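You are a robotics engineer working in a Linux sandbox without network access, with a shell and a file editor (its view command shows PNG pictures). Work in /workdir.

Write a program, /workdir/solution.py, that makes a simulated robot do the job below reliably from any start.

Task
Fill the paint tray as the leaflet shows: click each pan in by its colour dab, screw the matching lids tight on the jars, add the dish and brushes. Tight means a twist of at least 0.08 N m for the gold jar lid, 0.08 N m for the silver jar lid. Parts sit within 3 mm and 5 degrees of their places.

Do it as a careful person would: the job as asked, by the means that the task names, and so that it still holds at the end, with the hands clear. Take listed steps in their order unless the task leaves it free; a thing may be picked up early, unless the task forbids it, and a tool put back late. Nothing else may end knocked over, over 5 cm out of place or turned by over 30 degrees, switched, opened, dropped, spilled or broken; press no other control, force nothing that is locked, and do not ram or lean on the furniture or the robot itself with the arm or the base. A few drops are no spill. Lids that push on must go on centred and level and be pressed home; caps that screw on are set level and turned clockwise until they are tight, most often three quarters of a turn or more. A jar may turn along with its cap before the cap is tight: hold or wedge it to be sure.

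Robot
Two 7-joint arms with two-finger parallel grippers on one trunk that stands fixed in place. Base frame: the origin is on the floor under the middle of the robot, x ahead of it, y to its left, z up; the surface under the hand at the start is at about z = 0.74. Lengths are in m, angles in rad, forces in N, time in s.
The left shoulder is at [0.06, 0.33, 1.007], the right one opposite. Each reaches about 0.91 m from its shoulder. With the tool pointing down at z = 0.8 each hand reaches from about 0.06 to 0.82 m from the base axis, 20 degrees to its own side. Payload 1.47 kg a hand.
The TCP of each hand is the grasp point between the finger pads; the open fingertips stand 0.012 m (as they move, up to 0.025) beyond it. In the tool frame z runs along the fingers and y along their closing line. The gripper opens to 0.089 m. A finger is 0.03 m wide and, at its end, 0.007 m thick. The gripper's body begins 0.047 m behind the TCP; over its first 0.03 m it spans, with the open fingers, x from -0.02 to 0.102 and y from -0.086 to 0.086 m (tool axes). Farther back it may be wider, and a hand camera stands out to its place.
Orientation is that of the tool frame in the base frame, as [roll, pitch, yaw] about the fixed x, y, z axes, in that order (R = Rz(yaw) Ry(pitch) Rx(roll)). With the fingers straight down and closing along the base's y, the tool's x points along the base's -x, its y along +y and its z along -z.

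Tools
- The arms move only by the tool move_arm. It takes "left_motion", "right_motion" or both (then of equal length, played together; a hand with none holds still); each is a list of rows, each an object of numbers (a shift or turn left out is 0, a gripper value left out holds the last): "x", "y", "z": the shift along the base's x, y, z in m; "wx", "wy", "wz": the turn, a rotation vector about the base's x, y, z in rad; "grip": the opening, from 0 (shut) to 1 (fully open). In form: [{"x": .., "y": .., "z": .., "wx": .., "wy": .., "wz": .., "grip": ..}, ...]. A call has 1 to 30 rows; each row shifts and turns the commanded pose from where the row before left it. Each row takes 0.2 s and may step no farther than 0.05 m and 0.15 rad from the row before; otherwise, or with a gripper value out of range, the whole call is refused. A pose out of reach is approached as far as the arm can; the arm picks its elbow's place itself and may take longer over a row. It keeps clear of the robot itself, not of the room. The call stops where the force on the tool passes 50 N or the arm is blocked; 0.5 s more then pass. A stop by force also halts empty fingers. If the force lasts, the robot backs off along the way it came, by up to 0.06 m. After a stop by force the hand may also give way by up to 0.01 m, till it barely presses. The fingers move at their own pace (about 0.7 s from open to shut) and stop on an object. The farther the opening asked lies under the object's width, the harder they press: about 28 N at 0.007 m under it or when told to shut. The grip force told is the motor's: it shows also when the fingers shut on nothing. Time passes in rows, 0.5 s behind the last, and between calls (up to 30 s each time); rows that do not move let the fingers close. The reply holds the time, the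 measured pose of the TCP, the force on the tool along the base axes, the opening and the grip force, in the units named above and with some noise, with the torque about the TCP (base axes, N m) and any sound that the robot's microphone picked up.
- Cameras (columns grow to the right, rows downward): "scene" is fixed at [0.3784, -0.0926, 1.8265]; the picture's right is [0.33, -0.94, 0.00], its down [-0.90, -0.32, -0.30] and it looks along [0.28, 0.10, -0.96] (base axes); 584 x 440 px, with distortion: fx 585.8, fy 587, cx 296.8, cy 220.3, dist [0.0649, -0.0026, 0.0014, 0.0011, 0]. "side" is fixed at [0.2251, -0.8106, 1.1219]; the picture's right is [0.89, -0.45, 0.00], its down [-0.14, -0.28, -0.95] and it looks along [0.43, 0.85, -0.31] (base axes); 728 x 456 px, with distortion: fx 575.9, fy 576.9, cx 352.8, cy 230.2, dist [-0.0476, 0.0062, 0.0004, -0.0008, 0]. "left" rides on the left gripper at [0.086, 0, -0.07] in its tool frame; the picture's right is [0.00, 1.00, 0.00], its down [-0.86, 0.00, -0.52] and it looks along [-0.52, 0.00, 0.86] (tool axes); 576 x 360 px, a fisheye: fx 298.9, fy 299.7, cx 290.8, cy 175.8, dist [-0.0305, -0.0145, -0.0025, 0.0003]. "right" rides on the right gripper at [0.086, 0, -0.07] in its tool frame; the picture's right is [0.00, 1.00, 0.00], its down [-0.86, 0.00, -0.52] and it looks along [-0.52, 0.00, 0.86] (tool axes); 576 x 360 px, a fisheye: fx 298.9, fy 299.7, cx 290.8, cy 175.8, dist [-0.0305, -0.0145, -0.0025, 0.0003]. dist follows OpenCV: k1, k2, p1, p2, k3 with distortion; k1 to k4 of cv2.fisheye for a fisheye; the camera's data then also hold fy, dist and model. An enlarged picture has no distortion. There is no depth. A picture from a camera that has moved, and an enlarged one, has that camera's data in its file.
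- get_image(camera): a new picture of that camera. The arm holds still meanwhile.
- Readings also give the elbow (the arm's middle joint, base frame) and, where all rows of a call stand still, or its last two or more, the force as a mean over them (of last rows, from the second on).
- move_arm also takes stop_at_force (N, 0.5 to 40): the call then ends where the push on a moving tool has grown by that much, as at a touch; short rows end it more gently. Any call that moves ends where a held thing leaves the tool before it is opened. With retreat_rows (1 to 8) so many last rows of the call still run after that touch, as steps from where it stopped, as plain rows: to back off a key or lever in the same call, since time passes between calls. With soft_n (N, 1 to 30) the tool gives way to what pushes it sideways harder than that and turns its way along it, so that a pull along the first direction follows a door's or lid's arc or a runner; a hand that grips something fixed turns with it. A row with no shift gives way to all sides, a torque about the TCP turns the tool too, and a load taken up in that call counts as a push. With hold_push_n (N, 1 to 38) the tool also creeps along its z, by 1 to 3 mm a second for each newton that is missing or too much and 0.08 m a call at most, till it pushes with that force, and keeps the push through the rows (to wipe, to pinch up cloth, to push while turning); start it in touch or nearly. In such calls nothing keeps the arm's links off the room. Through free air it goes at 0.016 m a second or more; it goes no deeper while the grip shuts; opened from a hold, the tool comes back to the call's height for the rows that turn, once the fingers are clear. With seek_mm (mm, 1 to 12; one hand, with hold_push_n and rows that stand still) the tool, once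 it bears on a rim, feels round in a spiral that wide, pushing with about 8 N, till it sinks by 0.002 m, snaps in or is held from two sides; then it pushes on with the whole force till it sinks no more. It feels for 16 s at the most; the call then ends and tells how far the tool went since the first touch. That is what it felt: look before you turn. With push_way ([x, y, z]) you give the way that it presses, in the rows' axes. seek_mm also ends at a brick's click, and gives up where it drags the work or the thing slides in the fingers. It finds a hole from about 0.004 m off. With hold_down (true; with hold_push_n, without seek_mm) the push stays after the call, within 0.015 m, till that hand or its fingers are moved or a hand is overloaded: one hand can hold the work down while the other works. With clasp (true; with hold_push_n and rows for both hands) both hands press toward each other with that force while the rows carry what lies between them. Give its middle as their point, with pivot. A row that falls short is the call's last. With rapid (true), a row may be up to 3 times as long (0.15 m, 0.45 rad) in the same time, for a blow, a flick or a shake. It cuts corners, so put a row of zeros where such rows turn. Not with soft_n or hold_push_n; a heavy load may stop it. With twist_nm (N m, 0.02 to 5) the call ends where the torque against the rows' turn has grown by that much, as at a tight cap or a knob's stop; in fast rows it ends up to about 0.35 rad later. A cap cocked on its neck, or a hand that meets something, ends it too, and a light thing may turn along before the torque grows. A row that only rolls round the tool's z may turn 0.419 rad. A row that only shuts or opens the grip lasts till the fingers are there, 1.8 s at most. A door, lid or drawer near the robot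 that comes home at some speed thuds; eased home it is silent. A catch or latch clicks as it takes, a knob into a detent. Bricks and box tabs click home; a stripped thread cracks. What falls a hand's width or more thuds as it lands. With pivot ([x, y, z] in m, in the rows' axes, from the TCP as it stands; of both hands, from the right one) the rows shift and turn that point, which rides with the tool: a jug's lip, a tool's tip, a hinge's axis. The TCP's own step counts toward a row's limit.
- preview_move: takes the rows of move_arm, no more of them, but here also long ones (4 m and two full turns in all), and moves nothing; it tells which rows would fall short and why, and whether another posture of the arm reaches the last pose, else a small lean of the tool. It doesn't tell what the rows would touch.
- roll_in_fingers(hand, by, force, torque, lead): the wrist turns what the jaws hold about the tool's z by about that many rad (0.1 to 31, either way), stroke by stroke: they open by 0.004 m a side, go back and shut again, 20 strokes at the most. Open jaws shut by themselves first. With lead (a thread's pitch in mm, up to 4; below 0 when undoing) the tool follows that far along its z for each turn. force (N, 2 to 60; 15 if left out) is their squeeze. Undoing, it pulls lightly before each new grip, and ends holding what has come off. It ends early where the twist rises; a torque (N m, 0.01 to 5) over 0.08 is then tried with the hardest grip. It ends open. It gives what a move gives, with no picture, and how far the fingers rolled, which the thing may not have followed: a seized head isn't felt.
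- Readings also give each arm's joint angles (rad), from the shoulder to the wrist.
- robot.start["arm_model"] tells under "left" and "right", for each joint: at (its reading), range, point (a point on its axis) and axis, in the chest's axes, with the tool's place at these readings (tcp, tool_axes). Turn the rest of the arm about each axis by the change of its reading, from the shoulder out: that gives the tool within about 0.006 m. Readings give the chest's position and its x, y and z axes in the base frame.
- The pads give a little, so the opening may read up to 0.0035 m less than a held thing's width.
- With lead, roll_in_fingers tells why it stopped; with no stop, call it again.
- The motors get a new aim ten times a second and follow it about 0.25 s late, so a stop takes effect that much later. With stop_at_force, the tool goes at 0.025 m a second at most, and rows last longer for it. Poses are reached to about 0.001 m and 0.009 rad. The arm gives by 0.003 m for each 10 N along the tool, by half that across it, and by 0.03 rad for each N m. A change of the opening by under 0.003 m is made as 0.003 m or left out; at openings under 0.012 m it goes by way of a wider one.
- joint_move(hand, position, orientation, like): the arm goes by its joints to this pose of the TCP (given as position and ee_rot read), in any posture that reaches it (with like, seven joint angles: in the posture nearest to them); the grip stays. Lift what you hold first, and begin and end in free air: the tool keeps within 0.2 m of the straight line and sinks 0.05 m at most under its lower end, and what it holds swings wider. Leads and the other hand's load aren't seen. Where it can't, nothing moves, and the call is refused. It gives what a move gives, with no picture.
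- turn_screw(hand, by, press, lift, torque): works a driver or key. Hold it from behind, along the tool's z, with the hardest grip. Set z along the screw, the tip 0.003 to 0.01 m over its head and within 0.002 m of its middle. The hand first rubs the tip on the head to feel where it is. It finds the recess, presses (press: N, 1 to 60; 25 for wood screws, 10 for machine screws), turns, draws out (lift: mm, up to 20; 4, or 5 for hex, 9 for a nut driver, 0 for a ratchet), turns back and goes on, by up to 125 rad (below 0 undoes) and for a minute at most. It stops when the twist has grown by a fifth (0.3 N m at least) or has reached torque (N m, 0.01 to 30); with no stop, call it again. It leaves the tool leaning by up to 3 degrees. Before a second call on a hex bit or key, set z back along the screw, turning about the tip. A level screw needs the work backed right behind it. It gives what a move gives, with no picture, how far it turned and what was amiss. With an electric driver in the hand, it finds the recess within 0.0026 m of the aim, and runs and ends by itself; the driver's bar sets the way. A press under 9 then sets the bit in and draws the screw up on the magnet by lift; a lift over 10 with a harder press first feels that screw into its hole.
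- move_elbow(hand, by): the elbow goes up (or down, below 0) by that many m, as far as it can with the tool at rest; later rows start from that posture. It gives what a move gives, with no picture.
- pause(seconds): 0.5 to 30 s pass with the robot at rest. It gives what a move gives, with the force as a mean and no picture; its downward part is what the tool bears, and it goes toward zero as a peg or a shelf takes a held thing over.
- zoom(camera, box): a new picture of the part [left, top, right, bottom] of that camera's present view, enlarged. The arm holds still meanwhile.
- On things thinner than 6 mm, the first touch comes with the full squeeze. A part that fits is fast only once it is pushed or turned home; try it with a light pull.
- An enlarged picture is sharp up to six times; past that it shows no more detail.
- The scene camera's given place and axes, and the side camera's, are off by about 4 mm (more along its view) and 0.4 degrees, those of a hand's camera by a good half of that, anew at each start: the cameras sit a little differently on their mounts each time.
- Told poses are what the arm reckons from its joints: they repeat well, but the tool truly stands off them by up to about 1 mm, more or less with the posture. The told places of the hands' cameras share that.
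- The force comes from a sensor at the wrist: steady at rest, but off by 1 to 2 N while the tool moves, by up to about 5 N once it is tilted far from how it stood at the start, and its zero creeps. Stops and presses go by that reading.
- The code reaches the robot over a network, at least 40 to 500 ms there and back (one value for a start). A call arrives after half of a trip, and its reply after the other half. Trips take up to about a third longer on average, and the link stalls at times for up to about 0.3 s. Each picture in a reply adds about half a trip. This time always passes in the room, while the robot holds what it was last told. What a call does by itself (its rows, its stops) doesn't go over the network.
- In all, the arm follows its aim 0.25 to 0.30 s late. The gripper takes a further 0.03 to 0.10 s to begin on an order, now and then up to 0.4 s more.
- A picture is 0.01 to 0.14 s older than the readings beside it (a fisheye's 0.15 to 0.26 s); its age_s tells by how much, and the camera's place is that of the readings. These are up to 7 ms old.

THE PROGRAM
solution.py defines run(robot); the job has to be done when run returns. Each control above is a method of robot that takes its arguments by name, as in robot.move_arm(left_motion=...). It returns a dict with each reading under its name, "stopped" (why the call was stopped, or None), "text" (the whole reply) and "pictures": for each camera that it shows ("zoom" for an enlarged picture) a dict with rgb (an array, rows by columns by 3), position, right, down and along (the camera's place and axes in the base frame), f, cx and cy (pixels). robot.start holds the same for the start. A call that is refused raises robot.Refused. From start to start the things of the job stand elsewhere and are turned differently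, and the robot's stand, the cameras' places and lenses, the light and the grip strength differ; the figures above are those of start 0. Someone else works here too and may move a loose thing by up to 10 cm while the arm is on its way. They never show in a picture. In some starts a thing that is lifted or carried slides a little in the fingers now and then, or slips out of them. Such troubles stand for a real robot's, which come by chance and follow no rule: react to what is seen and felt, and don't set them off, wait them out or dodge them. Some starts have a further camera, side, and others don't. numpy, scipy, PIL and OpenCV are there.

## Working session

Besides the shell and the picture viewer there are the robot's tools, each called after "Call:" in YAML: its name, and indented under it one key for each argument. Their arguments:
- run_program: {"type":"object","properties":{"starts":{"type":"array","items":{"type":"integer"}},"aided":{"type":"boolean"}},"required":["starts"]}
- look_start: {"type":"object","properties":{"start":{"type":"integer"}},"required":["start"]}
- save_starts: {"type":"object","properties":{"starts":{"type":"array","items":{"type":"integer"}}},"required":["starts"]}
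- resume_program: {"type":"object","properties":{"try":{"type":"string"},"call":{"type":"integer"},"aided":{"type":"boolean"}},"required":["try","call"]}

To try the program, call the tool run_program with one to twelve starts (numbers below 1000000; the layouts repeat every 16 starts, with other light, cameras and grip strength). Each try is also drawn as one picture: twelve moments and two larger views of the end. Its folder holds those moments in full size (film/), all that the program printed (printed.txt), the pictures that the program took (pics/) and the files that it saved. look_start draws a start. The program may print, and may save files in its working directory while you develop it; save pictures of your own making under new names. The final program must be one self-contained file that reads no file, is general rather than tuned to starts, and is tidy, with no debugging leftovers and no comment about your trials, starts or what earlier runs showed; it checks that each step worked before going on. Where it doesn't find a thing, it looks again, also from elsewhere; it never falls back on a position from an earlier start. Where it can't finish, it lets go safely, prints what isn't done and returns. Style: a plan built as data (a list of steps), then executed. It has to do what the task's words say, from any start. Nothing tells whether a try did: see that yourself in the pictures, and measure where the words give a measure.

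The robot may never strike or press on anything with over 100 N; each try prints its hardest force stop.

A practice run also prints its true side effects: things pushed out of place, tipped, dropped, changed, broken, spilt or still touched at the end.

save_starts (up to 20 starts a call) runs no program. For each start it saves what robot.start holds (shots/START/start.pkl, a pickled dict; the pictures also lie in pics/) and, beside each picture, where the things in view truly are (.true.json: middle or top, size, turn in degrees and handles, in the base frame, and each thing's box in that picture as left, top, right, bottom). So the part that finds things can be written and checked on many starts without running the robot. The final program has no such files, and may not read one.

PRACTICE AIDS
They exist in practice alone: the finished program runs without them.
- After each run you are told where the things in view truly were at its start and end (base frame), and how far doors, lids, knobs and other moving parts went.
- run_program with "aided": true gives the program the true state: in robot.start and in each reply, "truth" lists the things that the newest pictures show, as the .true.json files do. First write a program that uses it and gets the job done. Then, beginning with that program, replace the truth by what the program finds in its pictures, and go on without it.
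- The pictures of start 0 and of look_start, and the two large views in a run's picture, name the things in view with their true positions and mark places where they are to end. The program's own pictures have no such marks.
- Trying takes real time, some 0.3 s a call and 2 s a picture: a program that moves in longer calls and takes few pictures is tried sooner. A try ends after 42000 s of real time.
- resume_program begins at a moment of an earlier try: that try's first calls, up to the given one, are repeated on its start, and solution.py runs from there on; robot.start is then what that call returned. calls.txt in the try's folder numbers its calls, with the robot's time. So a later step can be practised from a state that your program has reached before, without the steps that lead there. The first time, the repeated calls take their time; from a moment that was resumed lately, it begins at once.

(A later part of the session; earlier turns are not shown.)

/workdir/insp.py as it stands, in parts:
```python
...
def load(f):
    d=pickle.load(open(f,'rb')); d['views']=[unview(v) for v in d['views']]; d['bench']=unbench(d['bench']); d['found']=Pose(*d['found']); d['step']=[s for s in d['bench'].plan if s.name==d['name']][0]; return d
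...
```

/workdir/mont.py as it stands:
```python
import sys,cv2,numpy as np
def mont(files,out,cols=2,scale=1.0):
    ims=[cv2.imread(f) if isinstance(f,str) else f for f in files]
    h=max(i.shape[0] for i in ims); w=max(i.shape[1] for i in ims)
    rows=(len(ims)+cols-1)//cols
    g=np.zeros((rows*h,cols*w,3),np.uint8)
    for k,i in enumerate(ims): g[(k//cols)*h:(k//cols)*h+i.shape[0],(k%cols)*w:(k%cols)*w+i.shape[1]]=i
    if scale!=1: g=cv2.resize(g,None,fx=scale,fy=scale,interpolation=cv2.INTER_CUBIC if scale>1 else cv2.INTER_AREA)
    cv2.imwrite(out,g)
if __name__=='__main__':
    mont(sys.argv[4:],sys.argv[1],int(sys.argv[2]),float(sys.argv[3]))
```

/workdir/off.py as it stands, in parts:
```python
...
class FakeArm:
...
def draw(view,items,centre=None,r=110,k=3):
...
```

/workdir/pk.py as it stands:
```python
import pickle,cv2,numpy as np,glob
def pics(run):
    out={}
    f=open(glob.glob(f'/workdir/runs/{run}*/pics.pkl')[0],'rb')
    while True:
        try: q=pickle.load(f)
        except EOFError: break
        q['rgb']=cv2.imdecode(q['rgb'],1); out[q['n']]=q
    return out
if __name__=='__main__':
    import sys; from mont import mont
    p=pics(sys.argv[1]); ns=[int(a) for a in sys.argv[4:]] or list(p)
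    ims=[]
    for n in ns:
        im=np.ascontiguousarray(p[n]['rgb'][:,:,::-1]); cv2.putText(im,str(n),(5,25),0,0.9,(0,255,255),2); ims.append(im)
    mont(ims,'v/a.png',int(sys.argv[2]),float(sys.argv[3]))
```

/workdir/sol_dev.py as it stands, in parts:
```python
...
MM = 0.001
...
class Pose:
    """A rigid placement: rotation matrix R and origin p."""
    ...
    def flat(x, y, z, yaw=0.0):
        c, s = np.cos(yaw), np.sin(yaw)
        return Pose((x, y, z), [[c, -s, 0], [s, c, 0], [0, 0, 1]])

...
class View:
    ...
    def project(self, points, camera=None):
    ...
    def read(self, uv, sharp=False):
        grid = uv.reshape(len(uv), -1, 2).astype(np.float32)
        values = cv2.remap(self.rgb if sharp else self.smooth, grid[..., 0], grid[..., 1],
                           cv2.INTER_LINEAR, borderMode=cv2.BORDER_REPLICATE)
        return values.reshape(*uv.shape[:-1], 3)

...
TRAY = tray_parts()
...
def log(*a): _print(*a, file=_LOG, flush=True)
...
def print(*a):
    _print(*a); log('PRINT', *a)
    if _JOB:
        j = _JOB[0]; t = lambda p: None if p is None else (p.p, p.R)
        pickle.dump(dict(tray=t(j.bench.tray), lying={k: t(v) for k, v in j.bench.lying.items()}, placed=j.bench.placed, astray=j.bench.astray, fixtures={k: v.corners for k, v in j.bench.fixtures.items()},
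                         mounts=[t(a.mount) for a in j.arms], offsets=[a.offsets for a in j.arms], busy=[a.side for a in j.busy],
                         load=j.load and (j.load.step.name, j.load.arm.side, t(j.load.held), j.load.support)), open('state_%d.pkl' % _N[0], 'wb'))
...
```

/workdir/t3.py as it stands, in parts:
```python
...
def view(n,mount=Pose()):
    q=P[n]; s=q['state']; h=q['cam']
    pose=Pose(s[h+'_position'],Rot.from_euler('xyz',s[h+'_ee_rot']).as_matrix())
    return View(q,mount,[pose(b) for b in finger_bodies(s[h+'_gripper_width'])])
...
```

Call:
run_program:
  starts: [20,23,24,25,29,30,31,32,34,35]

```text
start 20: the program ran to its end; ended at 1273 s after 625 calls; force stops 0; side effects: none; picture: runs/030_start20/film.png
truly, at the start (base frame, m): paint tray middle [0.581, -0.003, 0.755], turned 1.0 degrees; gold wax jar middle [0.575, -0.319, 0.757], turned 91.0 degrees; silver wax jar middle [0.595, -0.253, 0.757], turned -70.0 degrees; mixing dish middle [0.517, -0.517, 0.748], turned 63.0 degrees; blue paintbrush middle [0.739, -0.29, 0.756], turned -90.0 degrees; blue paintbrush middle [0.781, -0.29, 0.756], turned -90.0 degrees; white paint pan middle [0.745, 0.447, 0.746], turned -92.0 degrees; yellow paint pan middle [0.521, 0.266, 0.746], turned -168.0 degrees; orange paint pan middle [0.824, 0.27, 0.746], turned -12.0 degrees; red paint pan middle [0.748, 0.238, 0.746], turned -105.0 degrees; pink paint pan middle [0.849, 0.4, 0.746], turned 62.0 degrees; purple paint pan middle [0.616, 0.222, 0.746], turned -178.0 degrees; blue paint pan middle [0.605, 0.367, 0.746], turned -32.0 degrees; teal paint pan middle [0.691, 0.168, 0.746], turned -88.0 degrees; green paint pan middle [0.792, 0.199, 0.746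], turned -92.0 degrees; brown paint pan middle [0.55, 0.431, 0.746], turned 20.0 degrees
truly, at the end (base frame, m): paint tray middle [0.581, -0.003, 0.755], turned 1.0 degrees; gold wax jar middle [0.635, 0.046, 0.773], turned 90.0 degrees; silver wax jar middle [0.698, 0.047, 0.773], turned 0.0 degrees; mixing dish middle [0.68, -0.04, 0.764], turned 1.0 degrees; blue paintbrush middle [0.532, -0.054, 0.768], turned 1.0 degrees; blue paintbrush middle [0.533, -0.085, 0.768], turned 1.0 degrees; white paint pan middle [0.458, 0.042, 0.762], turned -179.0 degrees; yellow paint pan middle [0.484, 0.043, 0.762], turned -179.0 degrees; orange paint pan middle [0.51, 0.043, 0.762], turned 1.0 degrees; red paint pan middle [0.536, 0.044, 0.762], turned -179.0 degrees; pink paint pan middle [0.562, 0.045, 0.762], turned 1.0 degrees; purple paint pan middle [0.588, 0.045, 0.762], turned -179.0 degrees; blue paint pan middle [0.459, -0.012, 0.762], turned 1.0 degrees; teal paint pan middle [0.485, -0.011, 0.762], turned 1.0 degrees; green paint pan middle [0.511, -0.011, 0.762], turned -179.0 degrees; brown paint pan middle [0.537, -0.01, 0.762], turned 1.0 degrees
yellow pan: the yellow pan has slid in the fingers
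pink pan: the pink pan has slid in the fingers
grey pan: the grey pan has slid in the fingers
silver lid: the silver lid cannot be brought to its place from where it is
dish: the dish has slid in the fingers
dish: it slipped out of the right hand
dish: it slipped out of the right hand
The tray is filled.

start 23: the program ran to its end; ended at 841 s after 502 calls; force stops 0; side effects: none; picture: runs/030_start23/film.png
truly, at the start (base frame, m): paint tray middle [0.503, 0.047, 0.755], turned 17.0 degrees; gold wax jar middle [0.419, -0.236, 0.757], turned 29.0 degrees; silver wax jar middle [0.495, -0.204, 0.757], turned -110.0 degrees; mixing dish middle [0.635, -0.38, 0.748], turned 113.0 degrees; blue paintbrush middle [0.689, -0.24, 0.756], turned -90.0 degrees; blue paintbrush middle [0.731, -0.24, 0.756], turned -90.0 degrees; white paint pan middle [0.62, 0.539, 0.746], turned -144.0 degrees; yellow paint pan middle [0.388, 0.353, 0.746], turned -20.0 degrees; orange paint pan middle [0.695, 0.316, 0.746], turned -26.0 degrees; red paint pan middle [0.624, 0.239, 0.746], turned -90.0 degrees; pink paint pan middle [0.766, 0.473, 0.746], turned 144.0 degrees; purple paint pan middle [0.534, 0.305, 0.746], turned -5.0 degrees; blue paint pan middle [0.627, 0.353, 0.746], turned 101.0 degrees; teal paint pan middle [0.432, 0.269, 0.746], turned -161.0 degrees; green paint pan middle [0.67, 0.248, 0.746], turned -164.0 degrees; brown paint pan middle [0.517, 0.444, 0.746], turned 45.0 degrees
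truly, at the end (base frame, m): paint tray middle [0.503, 0.047, 0.755], turned 17.0 degrees; gold wax jar middle [0.542, 0.109, 0.773], turned 16.0 degrees; silver wax jar middle [0.602, 0.127, 0.773], turned -72.0 degrees; mixing dish middle [0.609, 0.037, 0.764], turned 17.0 degrees; blue paintbrush middle [0.47, -0.015, 0.768], turned 17.0 degrees; blue paintbrush middle [0.48, -0.044, 0.768], turned 18.0 degrees; white paint pan middle [0.373, 0.057, 0.762], turned -163.0 degrees; yellow paint pan middle [0.398, 0.064, 0.762], turned 17.0 degrees; orange paint pan middle [0.422, 0.072, 0.762], turned 17.0 degrees; red paint pan middle [0.447, 0.08, 0.762], turned 17.0 degrees; pink paint pan middle [0.472, 0.087, 0.762], turned -163.0 degrees; purple paint pan middle [0.497, 0.095, 0.762], turned 17.0 degrees; blue paint pan middle [0.389, 0.005, 0.762], turned -163.0 degrees; teal paint pan middle [0.413, 0.013, 0.762], turned -163.0 degrees; green paint pan middle [0.438, 0.02, 0.762], turned -163.0 degrees; brown paint pan middle [0.463, 0.028, 0.762], turned 17.0 degrees
dish: the dish does not go into its place
The tray is filled.

start 24: the program ran to its end; ended at 797 s after 463 calls; force stops 0; side effects: none; picture: runs/030_start24/film.png
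truly, at the start (base frame, m): paint tray middle [0.602, -0.034, 0.755], turned -85.0 degrees; gold wax jar middle [0.501, -0.381, 0.757], turned 178.0 degrees; silver wax jar middle [0.331, -0.098, 0.757], turned -56.0 degrees; mixing dish middle [0.59, -0.464, 0.748], turned -41.0 degrees; blue paintbrush middle [0.689, -0.34, 0.756], turned -90.0 degrees; blue paintbrush middle [0.731, -0.34, 0.756], turned -90.0 degrees; white paint pan middle [0.56, 0.388, 0.746], turned -97.0 degrees; yellow paint pan middle [0.652, 0.326, 0.746], turned -101.0 degrees; orange paint pan middle [0.821, 0.091, 0.746], turned -85.0 degrees; red paint pan middle [0.706, 0.201, 0.746], turned -92.0 degrees; pink paint pan middle [0.737, 0.35, 0.746], turned 65.0 degrees; purple paint pan middle [0.441, 0.04, 0.746], turned -118.0 degrees; blue paint pan middle [0.62, 0.178, 0.746], turned -68.0 degrees; teal paint pan middle [0.476, 0.19, 0.746], turned -106.0 degrees; green paint pan middle [0.762, 0.091, 0.746], turned -174.0 degrees; brown paint pan middle [0.538, 0.232, 0.746], turned -16.0 degrees
truly, at the end (base frame, m): paint tray middle [0.6, -0.037, 0.755], turned -85.0 degrees; gold wax jar middle [0.652, -0.088, 0.773], turned -175.0 degrees; silver wax jar middle [0.657, -0.151, 0.773], turned -85.0 degrees; mixing dish middle [0.568, -0.138, 0.764], turned 95.0 degrees; blue paintbrush middle [0.545, 0.008, 0.768], turned -86.0 degrees; blue paintbrush middle [0.516, 0.007, 0.768], turned -85.0 degrees; white paint pan middle [0.638, 0.088, 0.762], turned 94.0 degrees; yellow paint pan middle [0.64, 0.062, 0.762], turned 95.0 degrees; orange paint pan middle [0.642, 0.036, 0.762], turned -86.0 degrees; red paint pan middle [0.644, 0.01, 0.762], turned -85.0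 degrees; pink paint pan middle [0.646, -0.016, 0.762], turned -86.0 degrees; purple paint pan middle [0.648, -0.042, 0.762], turned -86.0 degrees; blue paint pan middle [0.584, 0.084, 0.762], turned -85.0 degrees; teal paint pan middle [0.586, 0.058, 0.762], turned -86.0 degrees; green paint pan middle [0.588, 0.032, 0.762], turned 95.0 degrees; brown paint pan middle [0.59, 0.006, 0.762], turned -86.0 degrees
The tray is filled.

start 25: the program ran to its end; ended at 1420 s after 760 calls; force stops 0; side effects: none; picture: runs/030_start25/film.png
truly, at the start (base frame, m): paint tray middle [0.587, -0.148, 0.755], turned -90.0 degrees; gold wax jar middle [0.407, -0.404, 0.757], turned -120.0 degrees; silver wax jar middle [0.499, -0.377, 0.757], turned 144.0 degrees; mixing dish middle [0.592, -0.608, 0.748], turned -87.0 degrees; blue paintbrush middle [0.689, -0.44, 0.756], turned -90.0 degrees; blue paintbrush middle [0.731, -0.44, 0.756], turned -90.0 degrees; white paint pan middle [0.507, 0.293, 0.746], turned -13.0 degrees; yellow paint pan middle [0.647, 0.237, 0.746], turned -56.0 degrees; orange paint pan middle [0.695, 0.132, 0.746], turned -62.0 degrees; red paint pan middle [0.739, -0.003, 0.746], turned 124.0 degrees; pink paint pan middle [0.605, 0.348, 0.746], turned 102.0 degrees; purple paint pan middle [0.438, 0.096, 0.746], turned 126.0 degrees; blue paint pan middle [0.594, 0.234, 0.746], turned -91.0 degrees; teal paint pan middle [0.519, 0.1, 0.746], turned 132.0 degrees; green paint pan middle [0.614, 0.072, 0.746], turned 112.0 degrees; brown paint pan middle [0.498, 0.186, 0.746], turned 161.0 degrees
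truly, at the end (base frame, m): paint tray middle [0.586, -0.149, 0.755], turned -92.0 degrees; gold wax jar middle [0.633, -0.205, 0.773], turned -93.0 degrees; silver wax jar middle [0.631, -0.268, 0.773], turned 177.0 degrees; mixing dish middle [0.544, -0.246, 0.764], turned -92.0 degrees; blue paintbrush middle [0.538, -0.097, 0.768], turned -92.0 degrees; blue paintbrush middle [0.509, -0.095, 0.768], turned -92.0 degrees; white paint pan middle [0.638, -0.028, 0.762], turned -92.0 degrees; yellow paint pan middle [0.638, -0.054, 0.762], turned 88.0 degrees; orange paint pan middle [0.637, -0.08, 0.762], turned -92.0 degrees; red paint pan middle [0.636, -0.106, 0.762], turned -92.0 degrees; pink paint pan middle [0.635, -0.132, 0.762], turned -92.0 degrees; purple paint pan middle [0.634, -0.158, 0.762], turned 88.0 degrees; blue paint pan middle [0.584, -0.027, 0.762], turned -92.0 degrees; teal paint pan middle [0.584, -0.053, 0.762], turned 88.0 degrees; green paint pan middle [0.583, -0.079, 0.762], turned 88.0 degrees; brown paint pan middle [0.582, -0.105, 0.762], turned 88.0 degrees
yellow pan: the yellow pan has slid in the fingers
yellow pan: it slipped out of the left hand
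red pan: the red pan is not where it was
grey pan: the grey pan has slid in the fingers
dish: the dish does not go into its place
second brush: it slipped out of the right hand
second brush: the fingers did not close on the second brush as they should
The tray is filled.

start 29: the program ran to its end; ended at 1261 s after 673 calls; force stops 0; side effects: none; picture: runs/030_start29/film.png
truly, at the start (base frame, m): paint tray middle [0.584, -0.197, 0.755], turned -177.0 degrees; gold wax jar middle [0.394, -0.483, 0.757], turned 123.0 degrees; silver wax jar middle [0.516, -0.377, 0.757], turned 136.0 degrees; mixing dish middle [0.561, -0.567, 0.748], turned 19.0 degrees; blue paintbrush middle [0.689, -0.44, 0.756], turned -90.0 degrees; blue paintbrush middle [0.731, -0.44, 0.756], turned -90.0 degrees; white paint pan middle [0.453, 0.26, 0.746], turned 108.0 degrees; yellow paint pan middle [0.635, 0.093, 0.746], turned -65.0 degrees; orange paint pan middle [0.778, 0.062, 0.746], turned -64.0 degrees; red paint pan middle [0.666, 0.018, 0.746], turned -153.0 degrees; pink paint pan middle [0.533, 0.208, 0.746], turned -142.0 degrees; purple paint pan middle [0.467, -0.04, 0.746], turned -67.0 degrees; blue paint pan middle [0.659, 0.143, 0.746], turned -116.0 degrees; teal paint pan middle [0.462, 0.046, 0.746], turned 138.0 degrees; green paint pan middle [0.717, 0.046, 0.746], turned 96.0 degrees; brown paint pan middle [0.527, 0.308, 0.746], turned -144.0 degrees
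truly, at the end (base frame, m): paint tray middle [0.584, -0.196, 0.755], turned -177.0 degrees; gold wax jar middle [0.531, -0.246, 0.773], turned -177.0 degrees; silver wax jar middle [0.468, -0.25, 0.773], turned -177.0 degrees; mixing dish middle [0.484, -0.161, 0.764], turned 3.0 degrees; blue paintbrush middle [0.632, -0.143, 0.768], turned -177.0 degrees; blue paintbrush middle [0.63, -0.113, 0.768], turned -177.0 degrees; white paint pan middle [0.708, -0.238, 0.762], turned -177.0 degrees; yellow paint pan middle [0.682, -0.239, 0.762], turned 3.0 degrees; orange paint pan middle [0.656, -0.24, 0.762], turned 3.0 degrees; red paint pan middle [0.63, -0.241, 0.762], turned -177.0 degrees; pink paint pan middle [0.604, -0.243, 0.762], turned -177.0 degrees; purple paint pan middle [0.578, -0.244, 0.762], turned -177.0 degrees; blue paint pan middle [0.705, -0.184, 0.762], turned -178.0 degrees; teal paint pan middle [0.679, -0.185, 0.762], turned -177.0 degrees; green paint pan middle [0.653, -0.186, 0.762], turned -177.0 degrees; brown paint pan middle [0.627, -0.188, 0.762], turned -177.0 degrees
white pan: the fingers did not close on the white pan as they should
last look: not seen in place: white pan
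The tray is filled.

start 30: the program ran to its end; ended at 1347 s after 680 calls; force stops 0; side effects: none; picture: runs/030_start30/film.png
truly, at the start (base frame, m): paint tray middle [0.599, -0.148, 0.755], turned 3.0 degrees; gold wax jar middle [0.414, -0.413, 0.757], turned -162.0 degrees; silver wax jar middle [0.561, -0.308, 0.757], turned 134.0 degrees; mixing dish middle [0.601, -0.639, 0.748], turned 162.0 degrees; blue paintbrush middle [0.689, -0.44, 0.756], turned -90.0 degrees; blue paintbrush middle [0.731, -0.44, 0.756], turned -90.0 degrees; white paint pan middle [0.632, 0.357, 0.746], turned 135.0 degrees; yellow paint pan middle [0.66, 0.139, 0.746], turned -102.0 degrees; orange paint pan middle [0.722, 0.146, 0.746], turned -35.0 degrees; red paint pan middle [0.652, -0.001, 0.746], turned 0.0 degrees; pink paint pan middle [0.864, 0.159, 0.746], turned -113.0 degrees; purple paint pan middle [0.474, 0.057, 0.746], turned -87.0 degrees; blue paint pan middle [0.517, 0.18, 0.746], turned -166.0 degrees; teal paint pan middle [0.413, 0.086, 0.746], turned -91.0 degrees; green paint pan middle [0.711, 0.073, 0.746], turned 179.0 degrees; brown paint pan middle [0.418, 0.231, 0.746], turned -75.0 degrees
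truly, at the end (base frame, m): paint tray middle [0.599, -0.147, 0.755], turned 3.0 degrees; gold wax jar middle [0.652, -0.096, 0.773], turned -177.0 degrees; silver wax jar middle [0.715, -0.094, 0.773], turned 92.0 degrees; mixing dish middle [0.699, -0.183, 0.764], turned -177.0 degrees; blue paintbrush middle [0.552, -0.2, 0.768], turned 3.0 degrees; blue paintbrush middle [0.553, -0.23, 0.768], turned 3.0 degrees; white paint pan middle [0.475, -0.105, 0.762], turned 3.0 degrees; yellow paint pan middle [0.501, -0.104, 0.762], turned -177.0 degrees; orange paint pan middle [0.527, -0.102, 0.762], turned 3.0 degrees; red paint pan middle [0.553, -0.101, 0.762], turned 3.0 degrees; pink paint pan middle [0.579, -0.1, 0.762], turned -178.0 degrees; purple paint pan middle [0.605, -0.099, 0.762], turned -177.0 degrees; blue paint pan middle [0.478, -0.159, 0.762], turned -177.0 degrees; teal paint pan middle [0.504, -0.158, 0.762], turned -177.0 degrees; green paint pan middle [0.53, -0.156, 0.762], turned -177.0 degrees; brown paint pan middle [0.556, -0.155, 0.762], turned -177.0 degrees
white pan: the white pan has slid in the fingers
yellow pan: the yellow pan has slid in the fingers
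pink pan: the pink pan has slid in the fingers
dish: the dish has slid in the fingers
dish: it slipped out of the right hand
first brush: it slipped out of the right hand
The tray is filled.

start 31: the program ran to its end; ended at 1367 s after 722 calls; force stops 0; side effects: none; picture: runs/030_start31/film.png
truly, at the start (base frame, m): paint tray middle [0.59, -0.009, 0.755], turned -7.0 degrees; gold wax jar middle [0.52, -0.326, 0.757], turned 143.0 degrees; silver wax jar middle [0.519, -0.257, 0.757], turned -26.0 degrees; mixing dish middle [0.404, -0.459, 0.748], turned 178.0 degrees; blue paintbrush middle [0.689, -0.34, 0.756], turned -90.0 degrees; blue paintbrush middle [0.731, -0.34, 0.756], turned -90.0 degrees; white paint pan middle [0.494, 0.412, 0.746], turned 10.0 degrees; yellow paint pan middle [0.56, 0.261, 0.746], turned -62.0 degrees; orange paint pan middle [0.721, 0.229, 0.746], turned -178.0 degrees; red paint pan middle [0.665, 0.218, 0.746], turned -127.0 degrees; pink paint pan middle [0.736, 0.437, 0.746], turned -29.0 degrees; purple paint pan middle [0.354, 0.031, 0.746], turned -18.0 degrees; blue paint pan middle [0.624, 0.272, 0.746], turned -58.0 degrees; teal paint pan middle [0.421, 0.23, 0.746], turned 151.0 degrees; green paint pan middle [0.763, 0.136, 0.746], turned -85.0 degrees; brown paint pan middle [0.434, 0.279, 0.746], turned 100.0 degrees
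truly, at the end (base frame, m): paint tray middle [0.57, -0.003, 0.755], turned -7.0 degrees; gold wax jar middle [0.63, 0.038, 0.773], turned 172.0 degrees; silver wax jar middle [0.693, 0.03, 0.773], turned -6.0 degrees; mixing dish middle [0.662, -0.054, 0.764], turned 173.0 degrees; blue paintbrush middle [0.513, -0.047, 0.768], turned -7.0 degrees; blue paintbrush middle [0.511, -0.076, 0.768], turned -7.0 degrees; white paint pan middle [0.454, 0.059, 0.762], turned -7.0 degrees; yellow paint pan middle [0.48, 0.056, 0.762], turned -7.0 degrees; orange paint pan middle [0.506, 0.053, 0.762], turned 173.0 degrees; red paint pan middle [0.532, 0.05, 0.762], turned 172.0 degrees; pink paint pan middle [0.558, 0.047, 0.762], turned -7.0 degrees; purple paint pan middle [0.583, 0.044, 0.762], turned -7.0 degrees; blue paint pan middle [0.448, 0.006, 0.762], turned -7.0 degrees; teal paint pan middle [0.474, 0.003, 0.762], turned 173.0 degrees; green paint pan middle [0.499, -0.001, 0.762], turned 173.0 degrees; brown paint pan middle [0.525, -0.004, 0.762], turned 173.0 degrees
white pan: the white pan is not where it was
white pan: the white pan has slid in the fingers
yellow pan: the yellow pan has slid in the fingers
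black pan: the black pan has slid in the fingers
the tray is not in sight
silver jar: it slipped out of the left hand
the tray is not in sight
first brush: the first brush cannot be brought to its place from where it is
the tray is not in sight
second brush: the second brush cannot be brought to its place from where it is
the tray is not in sight
The tray is filled.

start 32: the program ran to its end; ended at 1013 s after 597 calls; force stops 0; side effects: none; picture: runs/030_start32/film.png
truly, at the start (base frame, m): paint tray middle [0.594, 0.064, 0.755], turned -14.0 degrees; gold wax jar middle [0.613, -0.283, 0.757], turned -38.0 degrees; silver wax jar middle [0.561, -0.186, 0.757], turned -102.0 degrees; mixing dish middle [0.619, -0.393, 0.748], turned -113.0 degrees; blue paintbrush middle [0.739, -0.24, 0.756], turned -90.0 degrees; blue paintbrush middle [0.781, -0.24, 0.756], turned -90.0 degrees; white paint pan middle [0.681, 0.463, 0.746], turned 61.0 degrees; yellow paint pan middle [0.606, 0.416, 0.746], turned 44.0 degrees; orange paint pan middle [0.652, 0.339, 0.746], turned 5.0 degrees; red paint pan middle [0.645, 0.233, 0.746], turned 12.0 degrees; pink paint pan middle [0.841, 0.321, 0.746], turned 113.0 degrees; purple paint pan middle [0.487, 0.299, 0.746], turned -77.0 degrees; blue paint pan middle [0.699, 0.294, 0.746], turned 175.0 degrees; teal paint pan middle [0.575, 0.324, 0.746], turned 56.0 degrees; green paint pan middle [0.724, 0.232, 0.746], turned 59.0 degrees; brown paint pan middle [0.545, 0.384, 0.746], turned -144.0 degrees
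truly, at the end (base frame, m): paint tray middle [0.595, 0.064, 0.755], turned -14.0 degrees; gold wax jar middle [0.66, 0.097, 0.773], turned 76.0 degrees; silver wax jar middle [0.721, 0.083, 0.773], turned -13.0 degrees; mixing dish middle [0.681, 0.002, 0.764], turned 166.0 degrees; blue paintbrush middle [0.533, 0.028, 0.768], turned -14.0 degrees; blue paintbrush middle [0.527, -0.002, 0.768], turned -14.0 degrees; white paint pan middle [0.488, 0.139, 0.762], turned -14.0 degrees; yellow paint pan middle [0.513, 0.133, 0.762], turned -14.0 degrees; orange paint pan middle [0.538, 0.127, 0.762], turned -14.0 degrees; red paint pan middle [0.563, 0.121, 0.762], turned -14.0 degrees; pink paint pan middle [0.589, 0.115, 0.762], turned 166.0 degrees; purple paint pan middle [0.614, 0.109, 0.762], turned -14.0 degrees; blue paint pan middle [0.475, 0.087, 0.762], turned 166.0 degrees; teal paint pan middle [0.5, 0.081, 0.762], turned -14.0 degrees; green paint pan middle [0.525, 0.075, 0.762], turned -14.0 degrees; brown paint pan middle [0.551, 0.068, 0.762], turned 166.0 degrees
silver jar: the silver jar cannot be brought to its place from where it is
dish: the right hand did not arrive (it fell short)
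dish: the dish does not go into its place
The tray is filled.

start 34: the program ran to its end; ended at 1252 s after 549 calls; force stops 0; side effects: none; picture: runs/030_start34/film.png
truly, at the start (base frame, m): paint tray middle [0.676, -0.099, 0.755], turned -88.0 degrees; gold wax jar middle [0.467, -0.419, 0.757], turned -94.0 degrees; silver wax jar middle [0.445, -0.175, 0.757], turned -98.0 degrees; mixing dish middle [0.55, -0.546, 0.748], turned -36.0 degrees; blue paintbrush middle [0.739, -0.39, 0.756], turned -90.0 degrees; blue paintbrush middle [0.781, -0.39, 0.756], turned -90.0 degrees; white paint pan middle [0.753, 0.349, 0.746], turned -58.0 degrees; yellow paint pan middle [0.405, 0.206, 0.746], turned -44.0 degrees; orange paint pan middle [0.745, 0.168, 0.746], turned -118.0 degrees; red paint pan middle [0.692, 0.112, 0.746], turned -157.0 degrees; pink paint pan middle [0.637, 0.341, 0.746], turned 167.0 degrees; purple paint pan middle [0.475, 0.004, 0.746], turned 48.0 degrees; blue paint pan middle [0.537, 0.244, 0.746], turned -125.0 degrees; teal paint pan middle [0.498, 0.109, 0.746], turned -168.0 degrees; green paint pan middle [0.814, 0.069, 0.746], turned 32.0 degrees; brown paint pan middle [0.682, 0.301, 0.746], turned -154.0 degrees
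truly, at the end (base frame, m): paint tray middle [0.637, -0.11, 0.755], turned -89.0 degrees; gold wax jar middle [0.686, -0.164, 0.773], turned -89.0 degrees; silver wax jar middle [0.688, -0.227, 0.773], turned -87.0 degrees; mixing dish middle [0.6, -0.208, 0.764], turned 91.0 degrees; blue paintbrush middle [0.587, -0.061, 0.768], turned -89.0 degrees; blue paintbrush middle [0.556, -0.062, 0.768], turned -89.0 degrees; white paint pan middle [0.683, 0.013, 0.762], turned -89.0 degrees; yellow paint pan middle [0.683, -0.013, 0.762], turned -89.0 degrees; orange paint pan middle [0.684, -0.039, 0.762], turned -89.0 degrees; red paint pan middle [0.684, -0.065, 0.762], turned -89.0 degrees; pink paint pan middle [0.685, -0.091, 0.762], turned -89.0 degrees; purple paint pan middle [0.685, -0.117, 0.762], turned 91.0 degrees; blue paint pan middle [0.629, 0.012, 0.762], turned 91.0 degrees; teal paint pan middle [0.629, -0.014, 0.762], turned 91.0 degrees; green paint pan middle [0.63, -0.04, 0.762], turned -89.0 degrees; brown paint pan middle [0.63, -0.066, 0.762], turned 91.0 degrees
white pan: the white pan is not where it was
The tray is filled.

start 35: the program ran to its end; ended at 1313 s after 747 calls; force stops 0; side effects: none; picture: runs/030_start35/film.png
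truly, at the start (base frame, m): paint tray middle [0.629, -0.148, 0.755], turned 12.0 degrees; gold wax jar middle [0.522, -0.418, 0.757], turned -152.0 degrees; silver wax jar middle [0.516, -0.334, 0.757], turned -105.0 degrees; mixing dish middle [0.652, -0.526, 0.748], turned 89.0 degrees; blue paintbrush middle [0.689, -0.39, 0.756], turned -90.0 degrees; blue paintbrush middle [0.731, -0.39, 0.756], turned -90.0 degrees; white paint pan middle [0.542, 0.244, 0.746], turned -152.0 degrees; yellow paint pan middle [0.42, 0.204, 0.746], turned 24.0 degrees; orange paint pan middle [0.773, 0.086, 0.746], turned 8.0 degrees; red paint pan middle [0.711, 0.064, 0.746], turned 155.0 degrees; pink paint pan middle [0.628, 0.332, 0.746], turned 130.0 degrees; purple paint pan middle [0.434, 0.056, 0.746], turned 103.0 degrees; blue paint pan middle [0.523, 0.114, 0.746], turned 134.0 degrees; teal paint pan middle [0.549, 0.038, 0.746], turned -68.0 degrees; green paint pan middle [0.684, 0.117, 0.746], turned 26.0 degrees; brown paint pan middle [0.479, 0.232, 0.746], turned 94.0 degrees
truly, at the end (base frame, m): paint tray middle [0.607, -0.157, 0.755], turned 12.0 degrees; gold wax jar middle [0.651, -0.099, 0.773], turned -169.0 degrees; silver wax jar middle [0.712, -0.085, 0.773], turned 12.0 degrees; mixing dish middle [0.712, -0.175, 0.764], turned -168.0 degrees; blue paintbrush middle [0.569, -0.218, 0.768], turned 12.0 degrees; blue paintbrush middle [0.579, -0.246, 0.769], turned 12.0 degrees; white paint pan middle [0.478, -0.137, 0.762], turned -168.0 degrees; yellow paint pan middle [0.503, -0.131, 0.762], turned 12.0 degrees; orange paint pan middle [0.529, -0.125, 0.762], turned -168.0 degrees; red paint pan middle [0.554, -0.12, 0.762], turned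 13.0 degrees; pink paint pan middle [0.579, -0.114, 0.762], turned -167.0 degrees; purple paint pan middle [0.605, -0.109, 0.762], turned -168.0 degrees; blue paint pan middle [0.489, -0.189, 0.762], turned -168.0 degrees; teal paint pan middle [0.515, -0.184, 0.762], turned 12.0 degrees; green paint pan middle [0.54, -0.178, 0.762], turned 12.0 degrees; brown paint pan middle [0.566, -0.173, 0.762], turned 12.0 degrees
white pan: the fingers did not get hold of the tray's wall
yellow pan: the yellow pan has slid in the fingers
yellow pan: the yellow pan has slid in the fingers
yellow pan: it slipped out of the left hand
yellow pan: the yellow pan cannot be brought to its place from where it is
orange pan: the orange pan has slid in the fingers
brown pan: the brown pan has slid in the fingers
grey pan: the grey pan has slid in the fingers
silver jar: the silver jar has slid in the fingers
first brush: it slipped out of the right hand
second brush: the second brush does not sit right
Not done: second brush
```

```bash
cd /workdir && ls runs/030_start35 runs/030_start35/film | head -40 | tr '\n' ' '; cat > ends.py <<'EOF'
# the last hand-camera view of the tray in each try
from off import *
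import glob
ims=[]
for d in sorted(glob.glob('runs/%s_*'%sys.argv[1]),key=lambda d:int(d.split('start')[1])):
    p=pics(d[5:]+'/'+'.') if 0 else None
    f=open(d+'/pics.pkl','rb'); last=None
    while True:
        try: q=pickle.load(f)
        except EOFError: break
        if q['cam'] in('left','right'): last=q
    last['rgb']=cv2.imdecode(last['rgb'],1); v=FakeArm(last).view
    st=pickle.load(open(sorted(glob.glob(d+'/state_*.pkl'),key=lambda s:int(s.split('_')[-1][:-4]))[-1],'rb')); T=Pose(*st['tray'])
    y,x=np.meshgrid(np.arange(105,-105,-0.75),np.arange(-160,160,0.75),indexing='ij')
    im=v.read(v.project(T(np.dstack([x,y,0*x+12])*MM)),True); im=(np.clip(im/255,0,1)**0.75*255).astype(np.uint8)[:,:,::-1].copy()
    cv2.putText(im,d.split('_')[1],(4,16),0,0.6,(0,255,255),2); ims.append(im)
mont(ims,'v/a.png',3,1)
EOF
python ends.py 030
```

```text
runs/030_start35: calls.txt clue_0147.pkl clue_0180.pkl clue_0680.pkl clue_0706.pkl film film.png insp_0153.pkl insp_0186.pkl insp_0686.pkl insp_0712.pkl log.txt pics pics.pkl printed.txt solution.py state_105.pkl state_131.pkl state_134.pkl state_164.pkl state_236.pkl state_35.pkl state_428.pkl state_489.pkl state_576.pkl state_667.pkl state_743.pkl state_747.pkl  runs/030_start35/film: 00_0s.png 01_52s.png 02_104s.png 03_147s.png 04_225s.png 05_343s.png 06_537s.png 07_695s.png 08_820s.png 
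```

View /workdir/v/a.png

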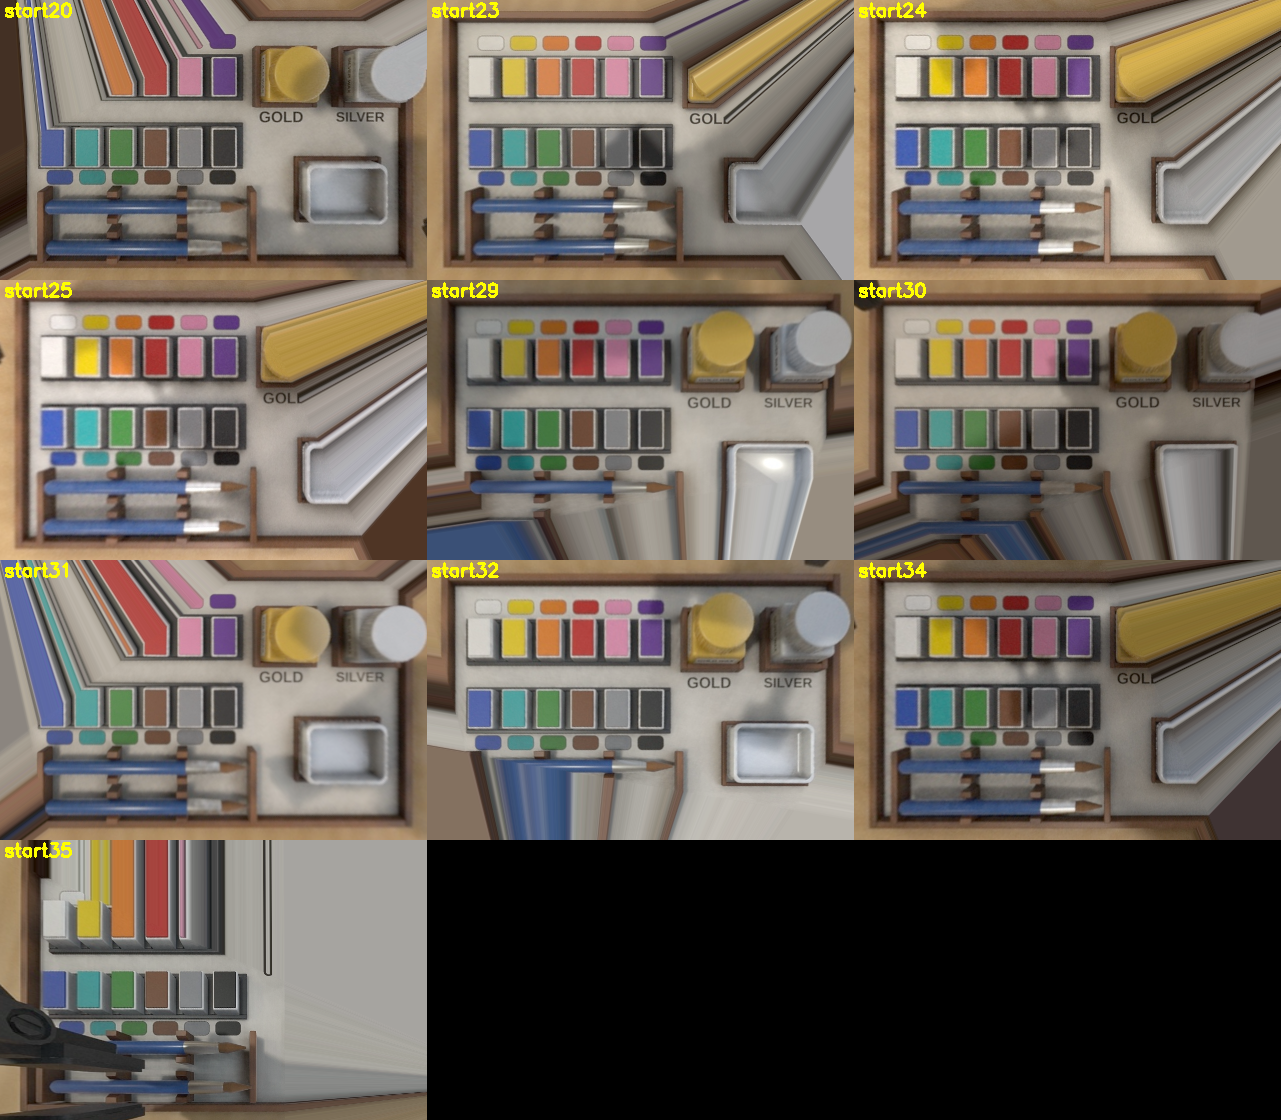

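```bash
cd /workdir && ls runs/030_start35/film | tail -4; cat > ctx.sh <<'EOF'
#!/bin/bash
# ctx.sh run pattern before after
grep -vE "pic scene" runs/$1/log.txt | grep -m${5:-1} -B$3 -A$4 -E "$2" | grep -v " pic " | sed -E 's/j7 [-0-9.]+ el [0-9.]+//; s/ +/ /g; s/move //; s/\((left|right) hand\)//; s/ moved / /' | cut -c1-${W:-175}
EOF
chmod +x ctx.sh; echo == 23; ./ctx.sh 030_start23 "PRINT dish" 38 1; echo == 35; ./ctx.sh 030_start35 "PRINT second brush" 24 0
```

```text
08_820s.png
09_927s.png
10_1128s.png
11_1313s.png
== 23
 fit locate <634.9 -380.8 740.0|112.2 0.0> 0.88
 c407 686.8 r n=2 [0.6349, -0.3803, 0.8251] [-1.187 0.003] F [-0.1, 0.0, 0.6] w 0.056 0.0 
 c408 690.2 r n=14 stop_=4 [0.6348, -0.3803, 0.7704] [-1.185 0.003] F [0.1, 0.0, 0.5] w 0.056 0.0 
 c409 691.8 r n=1 [0.6349, -0.3803, 0.7708] [-1.185 0.004] F [0.4, -0.1, 0.8] w 0.044 27.4 
fit_in_hand -> (<0.9 0.0 30.8|180.0 180.0> 0.8140) 
 c411 696.3 r n=19 [0.6071, 0.0383, 0.831] [0.296 0.005] F [0.0, 0.0, 0.2] w 0.044 27.8 
 fit find_tray_near <502.6 47.4 756.7|16.8 0.0> 0.71
 fit find_tray_near <502.1 47.2 756.0|16.8 0.0> 0.63
fit_in_hand -> (<0.8 0.0 30.8|180.0 180.0> 0.7850) 
 c413 697.6 r n=2 [0.6059, 0.0369, 0.8309] [0.295 0.005] F [0.4, -0.1, 0.1] w 0.044 27.7 
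 c414 700.0 r n=9 stop_=4 [0.6065, 0.0371, 0.7962] [0.295 0.005] F [0.1, 0.0, 0.4] w 0.044 27.6 
 c415 700.8 r n=1 stop_=6 [0.6058, 0.0368, 0.7929] [0.295 0.005] F [0.3, -0.2, 0.3] w 0.044 27.9 
 c416 702.3 r n=7 stop_=6 [0.6062, 0.0372, 0.7916] [0.295 0.004] F [-0.2, -0.4, 0.9] w 0.044 27.4 stop 5 : FORCE
touch_down <606.6 36.9 786.8|16.8 180.0> -> 0.0048 
 c417 703.3 r n=2 [0.6057, 0.037, 0.8069] [0.295 0.004] F [0.2, -0.2, 0.2] w 0.044 27.5 
 fit find_tray_near <504.1 47.0 757.8|16.7 0.0> 0.72
 fit find_tray_near <503.4 46.8 756.0|16.6 0.0> 0.47
fit_in_hand -> (<0.9 0.0 30.8|-180.0 180.0> 0.8704) 
 c419 704.6 r n=2 [0.6092, 0.0363, 0.807] [0.286 0.007] F [0.0, -0.1, 0.0] w 0.044 27.6 
 c420 705.9 r n=3 stop_=4 [0.609, 0.0361, 0.7963] [0.286 0.004] F [0.6, -0.6, 0.6] w 0.044 27.8 
 c421 706.7 r n=1 stop_=6 [0.6088, 0.036, 0.7932] [0.286 0.002] F [0.2, -0.2, 0.2] w 0.044 27.2 
 c422 708.2 r n=7 stop_=6 [0.6096, 0.0365, 0.7911] [0.286 0.01 ] F [-0.1, -0.4, 1.0] w 0.044 27.2 stop 5 : FORCE
touch_down <608.6 36.4 786.8|16.6 180.0> -> 0.0043 
 c423 709.2 r n=2 [0.6092, 0.0364, 0.806] [0.286 0.003] F [0.2, 0.0, 0.1] w 0.044 27.4 
 fit find_tray_near <503.7 46.8 757.2|16.8 0.0> 0.73
 fit find_tray_near <502.5 46.4 756.0|16.5 0.0> 0.51
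fit_in_hand -> (<0.7 0.0 30.8|180.0 180.0> 0.8049) 
 c425 710.6 r n=2 [0.6061, 0.0354, 0.806] [0.286 0.003] F [0.0, -0.1, -0.1] w 0.044 27.4 
 c426 711.8 r n=3 stop_=4 [0.6056, 0.0351, 0.7967] [0.286 0.003] F [0.2, 0.0, 0.4] w 0.044 28.1 
 c427 712.5 r n=1 stop_=6 [0.6061, 0.0356, 0.7939] [0.286 0.003] F [0.3, 0.0, 0.2] w 0.044 27.6 
 c428 714.0 r n=7 stop_=6 [0.6063, 0.0356, 0.7917] [0.288 0.002] F [0.3, -0.2, 0.9] w 0.044 27.7 stop 5 : FORCE
touch_down <606.2 35.5 786.8|16.5 180.0> -> 0.0049 
 c429 715.0 r n=2 [0.6061, 0.0355, 0.8069] [0.286 0.002] F [0.2, -0.1, 0.2] w 0.044 27.8 
PRINT dish: the dish does not go into its place
RECOVER
== 35
 fit locate <731.1 -390.2 751.0|-90.0 0.0> 0.62
 c730 1285.7 r n=2 [0.7308, -0.3884, 0.8255] [-1.571 0.003] F [0.2, -0.7, -0.7] w 0.022 0.0 
 c731 1289.6 r n=15 stop_=4 [0.7309, -0.3882, 0.7695] [-1.58 0.003] F [0.9, -0.6, 0.3] w 0.0216 0.1 stop 15 : FORCE
 c732 1290.6 r n=2 [0.7309, -0.3882, 0.7702] [-1.58 0.003] F [0.6, -0.4, -0.2] w 0.022 0.0 
 c733 1291.6 r n=1 [0.7309, -0.3882, 0.7701] [-1.58 0.003] F [0.6, -0.4, 0.0] w 0.0096 27.4 
fit_in_hand -> (<-1.4 -0.0 30.1|0.0 180.0> 0.4044) 
 c735 1295.8 r n=17 [0.5761, -0.2459, 0.8313] [0.222 0.004] F [0.1, -0.8, -0.2] w 0.0096 27.5 
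 fit find_tray_near <607.1 -157.7 755.3|12.4 0.0> 0.92
 fit find_tray_near <607.5 -157.9 756.0|12.4 0.0> 0.77
fit_in_hand -> (<-1.4 -0.0 30.1|0.0 180.0> 0.2941) 
 c737 1297.3 r n=2 [0.5776, -0.2462, 0.832] [0.222 0.004] F [0.2, -0.9, -0.2] w 0.0096 27.8 
 c738 1299.1 r n=6 stop_=4 [0.5774, -0.2459, 0.8074] [0.222 0.003] F [0.7, -0.5, -0.4] w 0.0096 27.6 
 c739 1299.9 r n=1 stop_=6 [0.5783, -0.2465, 0.8047] [0.222 0.004] F [0.3, -0.8, -0.4] w 0.0096 28.1 
 c740 1302.5 r n=10 stop_=6 [0.5772, -0.2466, 0.7868] [0.222 0.004] F [0.1, -0.6, 0.1] w 0.0096 27.9 
touch_down <577.3 -246.3 792.4|12.4 180.0> -> -0.0056 
 c741 1303.6 r n=1 [0.5781, -0.2459, 0.7876] [0.222 0.004] F [1.1, 0.5, 2.4] w 0.0185 0.2 
 c742 1304.8 r n=3 [0.5773, -0.2461, 0.8169] [0.222 0.004] F [0.2, -0.7, -0.2] w 0.0185 0.1 
 fit find_tray_near <606.9 -157.5 755.2|12.4 0.0> 0.88
 fit find_tray_near <607.3 -157.6 756.0|12.5 0.0> 0.75
 fit sits_right <578.5 -245.7 762.3|12.3 0.0> <2.7 0.1 0.0|-0.2 0.0> 0.63
sits_right -> False 
PRINT second brush: the second brush does not sit right
```

```bash
cd /workdir && for r in 20 23 24 25 29 30 31 32 34 35; do echo "== $r"; awk '/PERFORM dish/{f=1} /PERFORM first/{f=0} f' runs/030_start$r/log.txt | grep -E "find_tray_near|touch_down|fit_in_hand|PRINT|sits_right <" | sed -E 's/ +/ /g; s/ moved / /; s/fit find_tray_near/T/; s/fit_in_hand ->/H/; s/touch_down <[^>]*> ->/TD/; s/ 180.0>//; s/ 0.0>/>/' | tr '\n' ' ' | sed -E 's/T <[^>]*> [0-9.]+ +T /T /g' | cut -c1-620; echo; done
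```

```text
== 20
H (<-0.7 0.0 30.9|0.0 0.6783)   T <580.8 -3.3 756.0|1.2> 0.78 H (<0.3 0.0 30.9|0.0 0.2238)  PRINT dish: the dish has slid in the fingers PRINT dish: it slipped out of the right hand PRINT dish: it slipped out of the right hand  T <580.3 -3.3 756.0|1.1> 0.87 H (<0.4 0.0 31.5|0.0 0.8058)   T <580.5 -2.8 756.0|1.2> 0.76 H (<0.2 -0.0 31.5|0.0 0.5906)  TD 0.0001   T <580.3 -3.3 756.0|1.2> 0.80  fit sits_right <679.7 -40.6 756.0|1.3> <0.6 0.6 0.0|0.1 0.0> 0.86 

== 23
H (<0.9 0.0 30.8|180.0 0.8140)   T <502.1 47.2 756.0|16.8> 0.63 H (<0.8 0.0 30.8|180.0 0.7850)  TD 0.0048   T <503.4 46.8 756.0|16.6> 0.47 H (<0.9 0.0 30.8|-180.0 0.8704)  TD 0.0043   T <502.5 46.4 756.0|16.5> 0.51 H (<0.7 0.0 30.8|180.0 0.8049)  TD 0.0049  PRINT dish: the dish does not go into its place  T <502.5 47.1 756.0|17.0> 0.68 H (<-0.2 0.0 31.2|0.0 0.7404)   T <503.2 47.1 756.0|16.9> 0.81 H (<-0.1 0.0 31.2|0.0 0.7931)  TD 0.0001   T <502.6 46.7 756.0|16.8> 0.77  fit sits_right <608.4 36.8 756.0|16.3> <0.4 -0.1 0.0|-0.6 0.0> 0.77 

== 24
H (<1.0 0.0 31.0|180.0 0.6686)   T <599.7 -37.5 756.0|-85.6> 0.93 H (<1.0 -0.0 31.0|180.0 0.7372)  TD -0.0001   T <599.6 -37.7 756.0|-85.6> 0.90  fit sits_right <567.8 -138.3 756.0|-85.3> <-0.1 0.5 0.0|0.3 0.0> 0.83 

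== 25
H (<1.7 -0.0 31.0|180.0 0.6479)   T <586.9 -148.2 756.0|-92.1> 0.90 H (<1.8 -0.0 31.0|180.0 0.6218)  TD 0.0050   T <586.7 -149.3 756.0|-92.2> 0.87 H (<1.8 -0.0 31.0|180.0 0.6509)  TD 0.0050   T <586.9 -149.5 756.0|-92.3> 0.89 H (<1.7 -0.0 31.0|180.0 0.6304)  TD 0.0049  PRINT dish: the dish does not go into its place  T <586.7 -148.8 756.0|-92.3> 0.91 H (<-0.7 -0.0 31.0|-0.0 0.5905)   T <588.3 -149.2 756.0|-92.4> 0.53 H (<-0.8 0.0 31.0|0.0 0.5638)  TD 0.0049   T <587.9 -149.6 756.0|-92.3> 0.56 H (<-0.7 -0.0 31.0|0.0 0.5962)  TD -0.0000   T <588.2 -149.3 756.0|-92.4> 0.55  fit sits_right <544.8 -246.5 756.0|-92.2> 

== 29
H (<-1.1 0.0 30.9|0.0 0.7033)   T <584.1 -196.0 756.0|-177.2> 0.85 H (<-1.1 0.0 30.9|0.0 0.6888)  TD 0.0001   T <584.5 -195.2 756.0|-177.3> 0.88  fit sits_right <485.3 -160.2 756.0|-177.6> <-0.5 0.4 0.0|-0.2 0.0> 0.79 

== 30
H (<-0.2 0.0 31.3|180.0 0.6514)   T <598.9 -148.4 756.0|2.8> 0.77 H (<1.5 0.0 31.3|180.0 0.1992)  PRINT dish: the dish has slid in the fingers PRINT dish: it slipped out of the right hand  T <599.1 -147.6 756.0|2.7> 0.81  T <599.5 -147.2 756.0|2.7> 0.82 H (<-0.2 0.0 30.5|0.0 0.7679)   T <599.0 -147.9 756.0|2.8> 0.76 H (<-0.2 0.0 30.5|0.0 0.7385)  TD -0.0001   T <599.4 -147.9 756.0|2.8> 0.75  fit sits_right <699.2 -183.0 756.0|3.2> <-0.1 -0.0 0.0|0.4 0.0> 0.85 

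== 31
H (<0.9 0.0 30.4|0.0 0.6332)   T <569.5 -3.3 756.0|-7.0> 0.72 H (<0.9 0.0 30.4|-0.0 0.5720)  TD 0.0001   T <569.6 -3.0 756.0|-7.0> 0.70  fit sits_right <662.3 -54.2 756.0|-7.1> <0.3 0.3 0.0|-0.2 0.0> 0.87 

== 32
H (<0.4 0.0 31.7|-0.0 0.7145)  PRINT dish: the right hand did not arrive (it fell short)  T <595.5 65.1 756.0|-13.7> 0.82 H (<0.2 -0.0 31.1|0.0 0.5912)   T <594.8 66.2 756.0|-13.8> 0.80 H (<0.4 -0.0 31.1|0.0 0.6256)  TD 0.0049   T <594.9 65.4 756.0|-13.7> 0.89 H (<0.5 -0.0 31.1|0.0 0.6049)  TD 0.0049   T <594.9 64.9 756.0|-13.7> 0.91 H (<0.4 -0.0 31.1|0.0 0.7225)  TD 0.0049  PRINT dish: the dish does not go into its place  T <595.2 64.4 756.0|-13.7> 0.79 H (<-0.1 -0.0 31.4|0.0 0.5742)   T <594.5 65.0 756.0|-13.6> 0.70 H (<-0.1 -0.0 31.4|0.0 0.5481)  TD -0.0003   T <594.6 65.1 756.0|-13.6> 0.72  fit sits_right <68

== 34
H (<0.9 -0.0 30.6|180.0 0.8146)   T <637.7 -109.9 756.0|-89.0> 0.91 H (<0.9 0.0 30.6|180.0 0.7468)  TD 0.0000   T <637.6 -109.8 756.0|-89.0> 0.80  fit sits_right <600.0 -208.2 756.0|-89.0> <-0.2 0.7 0.0|0.1 0.0> 0.84 

== 35
H (<-0.1 0.0 31.2|180.0 0.8819)   T <607.8 -157.1 756.0|12.5> 0.60 H (<-0.2 0.0 31.2|180.0 0.6957)  TD 0.0002   T <607.5 -157.7 756.0|12.4> 0.81  fit sits_right <711.8 -175.4 756.0|12.1> <0.1 0.2 0.0|-0.3 0.0> 0.84 
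```

```bash
cd /workdir && cat > t7.py <<'EOF'
from off import *
p=pics('030_start23'); ims=[]
for n,T in ((412,Pose.flat(.5021,.0472,.756,np.radians(16.8))),(418,Pose.flat(.5034,.0468,.756,np.radians(16.6)))):
    a=FakeArm(p[n]); ims.append(draw(a.view,[(TRAY,T,(0,255,0))],None,k=1.1)); print(a.view.rgb.shape)
mont(ims,'v/a.png',2,1)
EOF
python t7.py
```

```text
(576, 576, 3)
(576, 576, 3)
```

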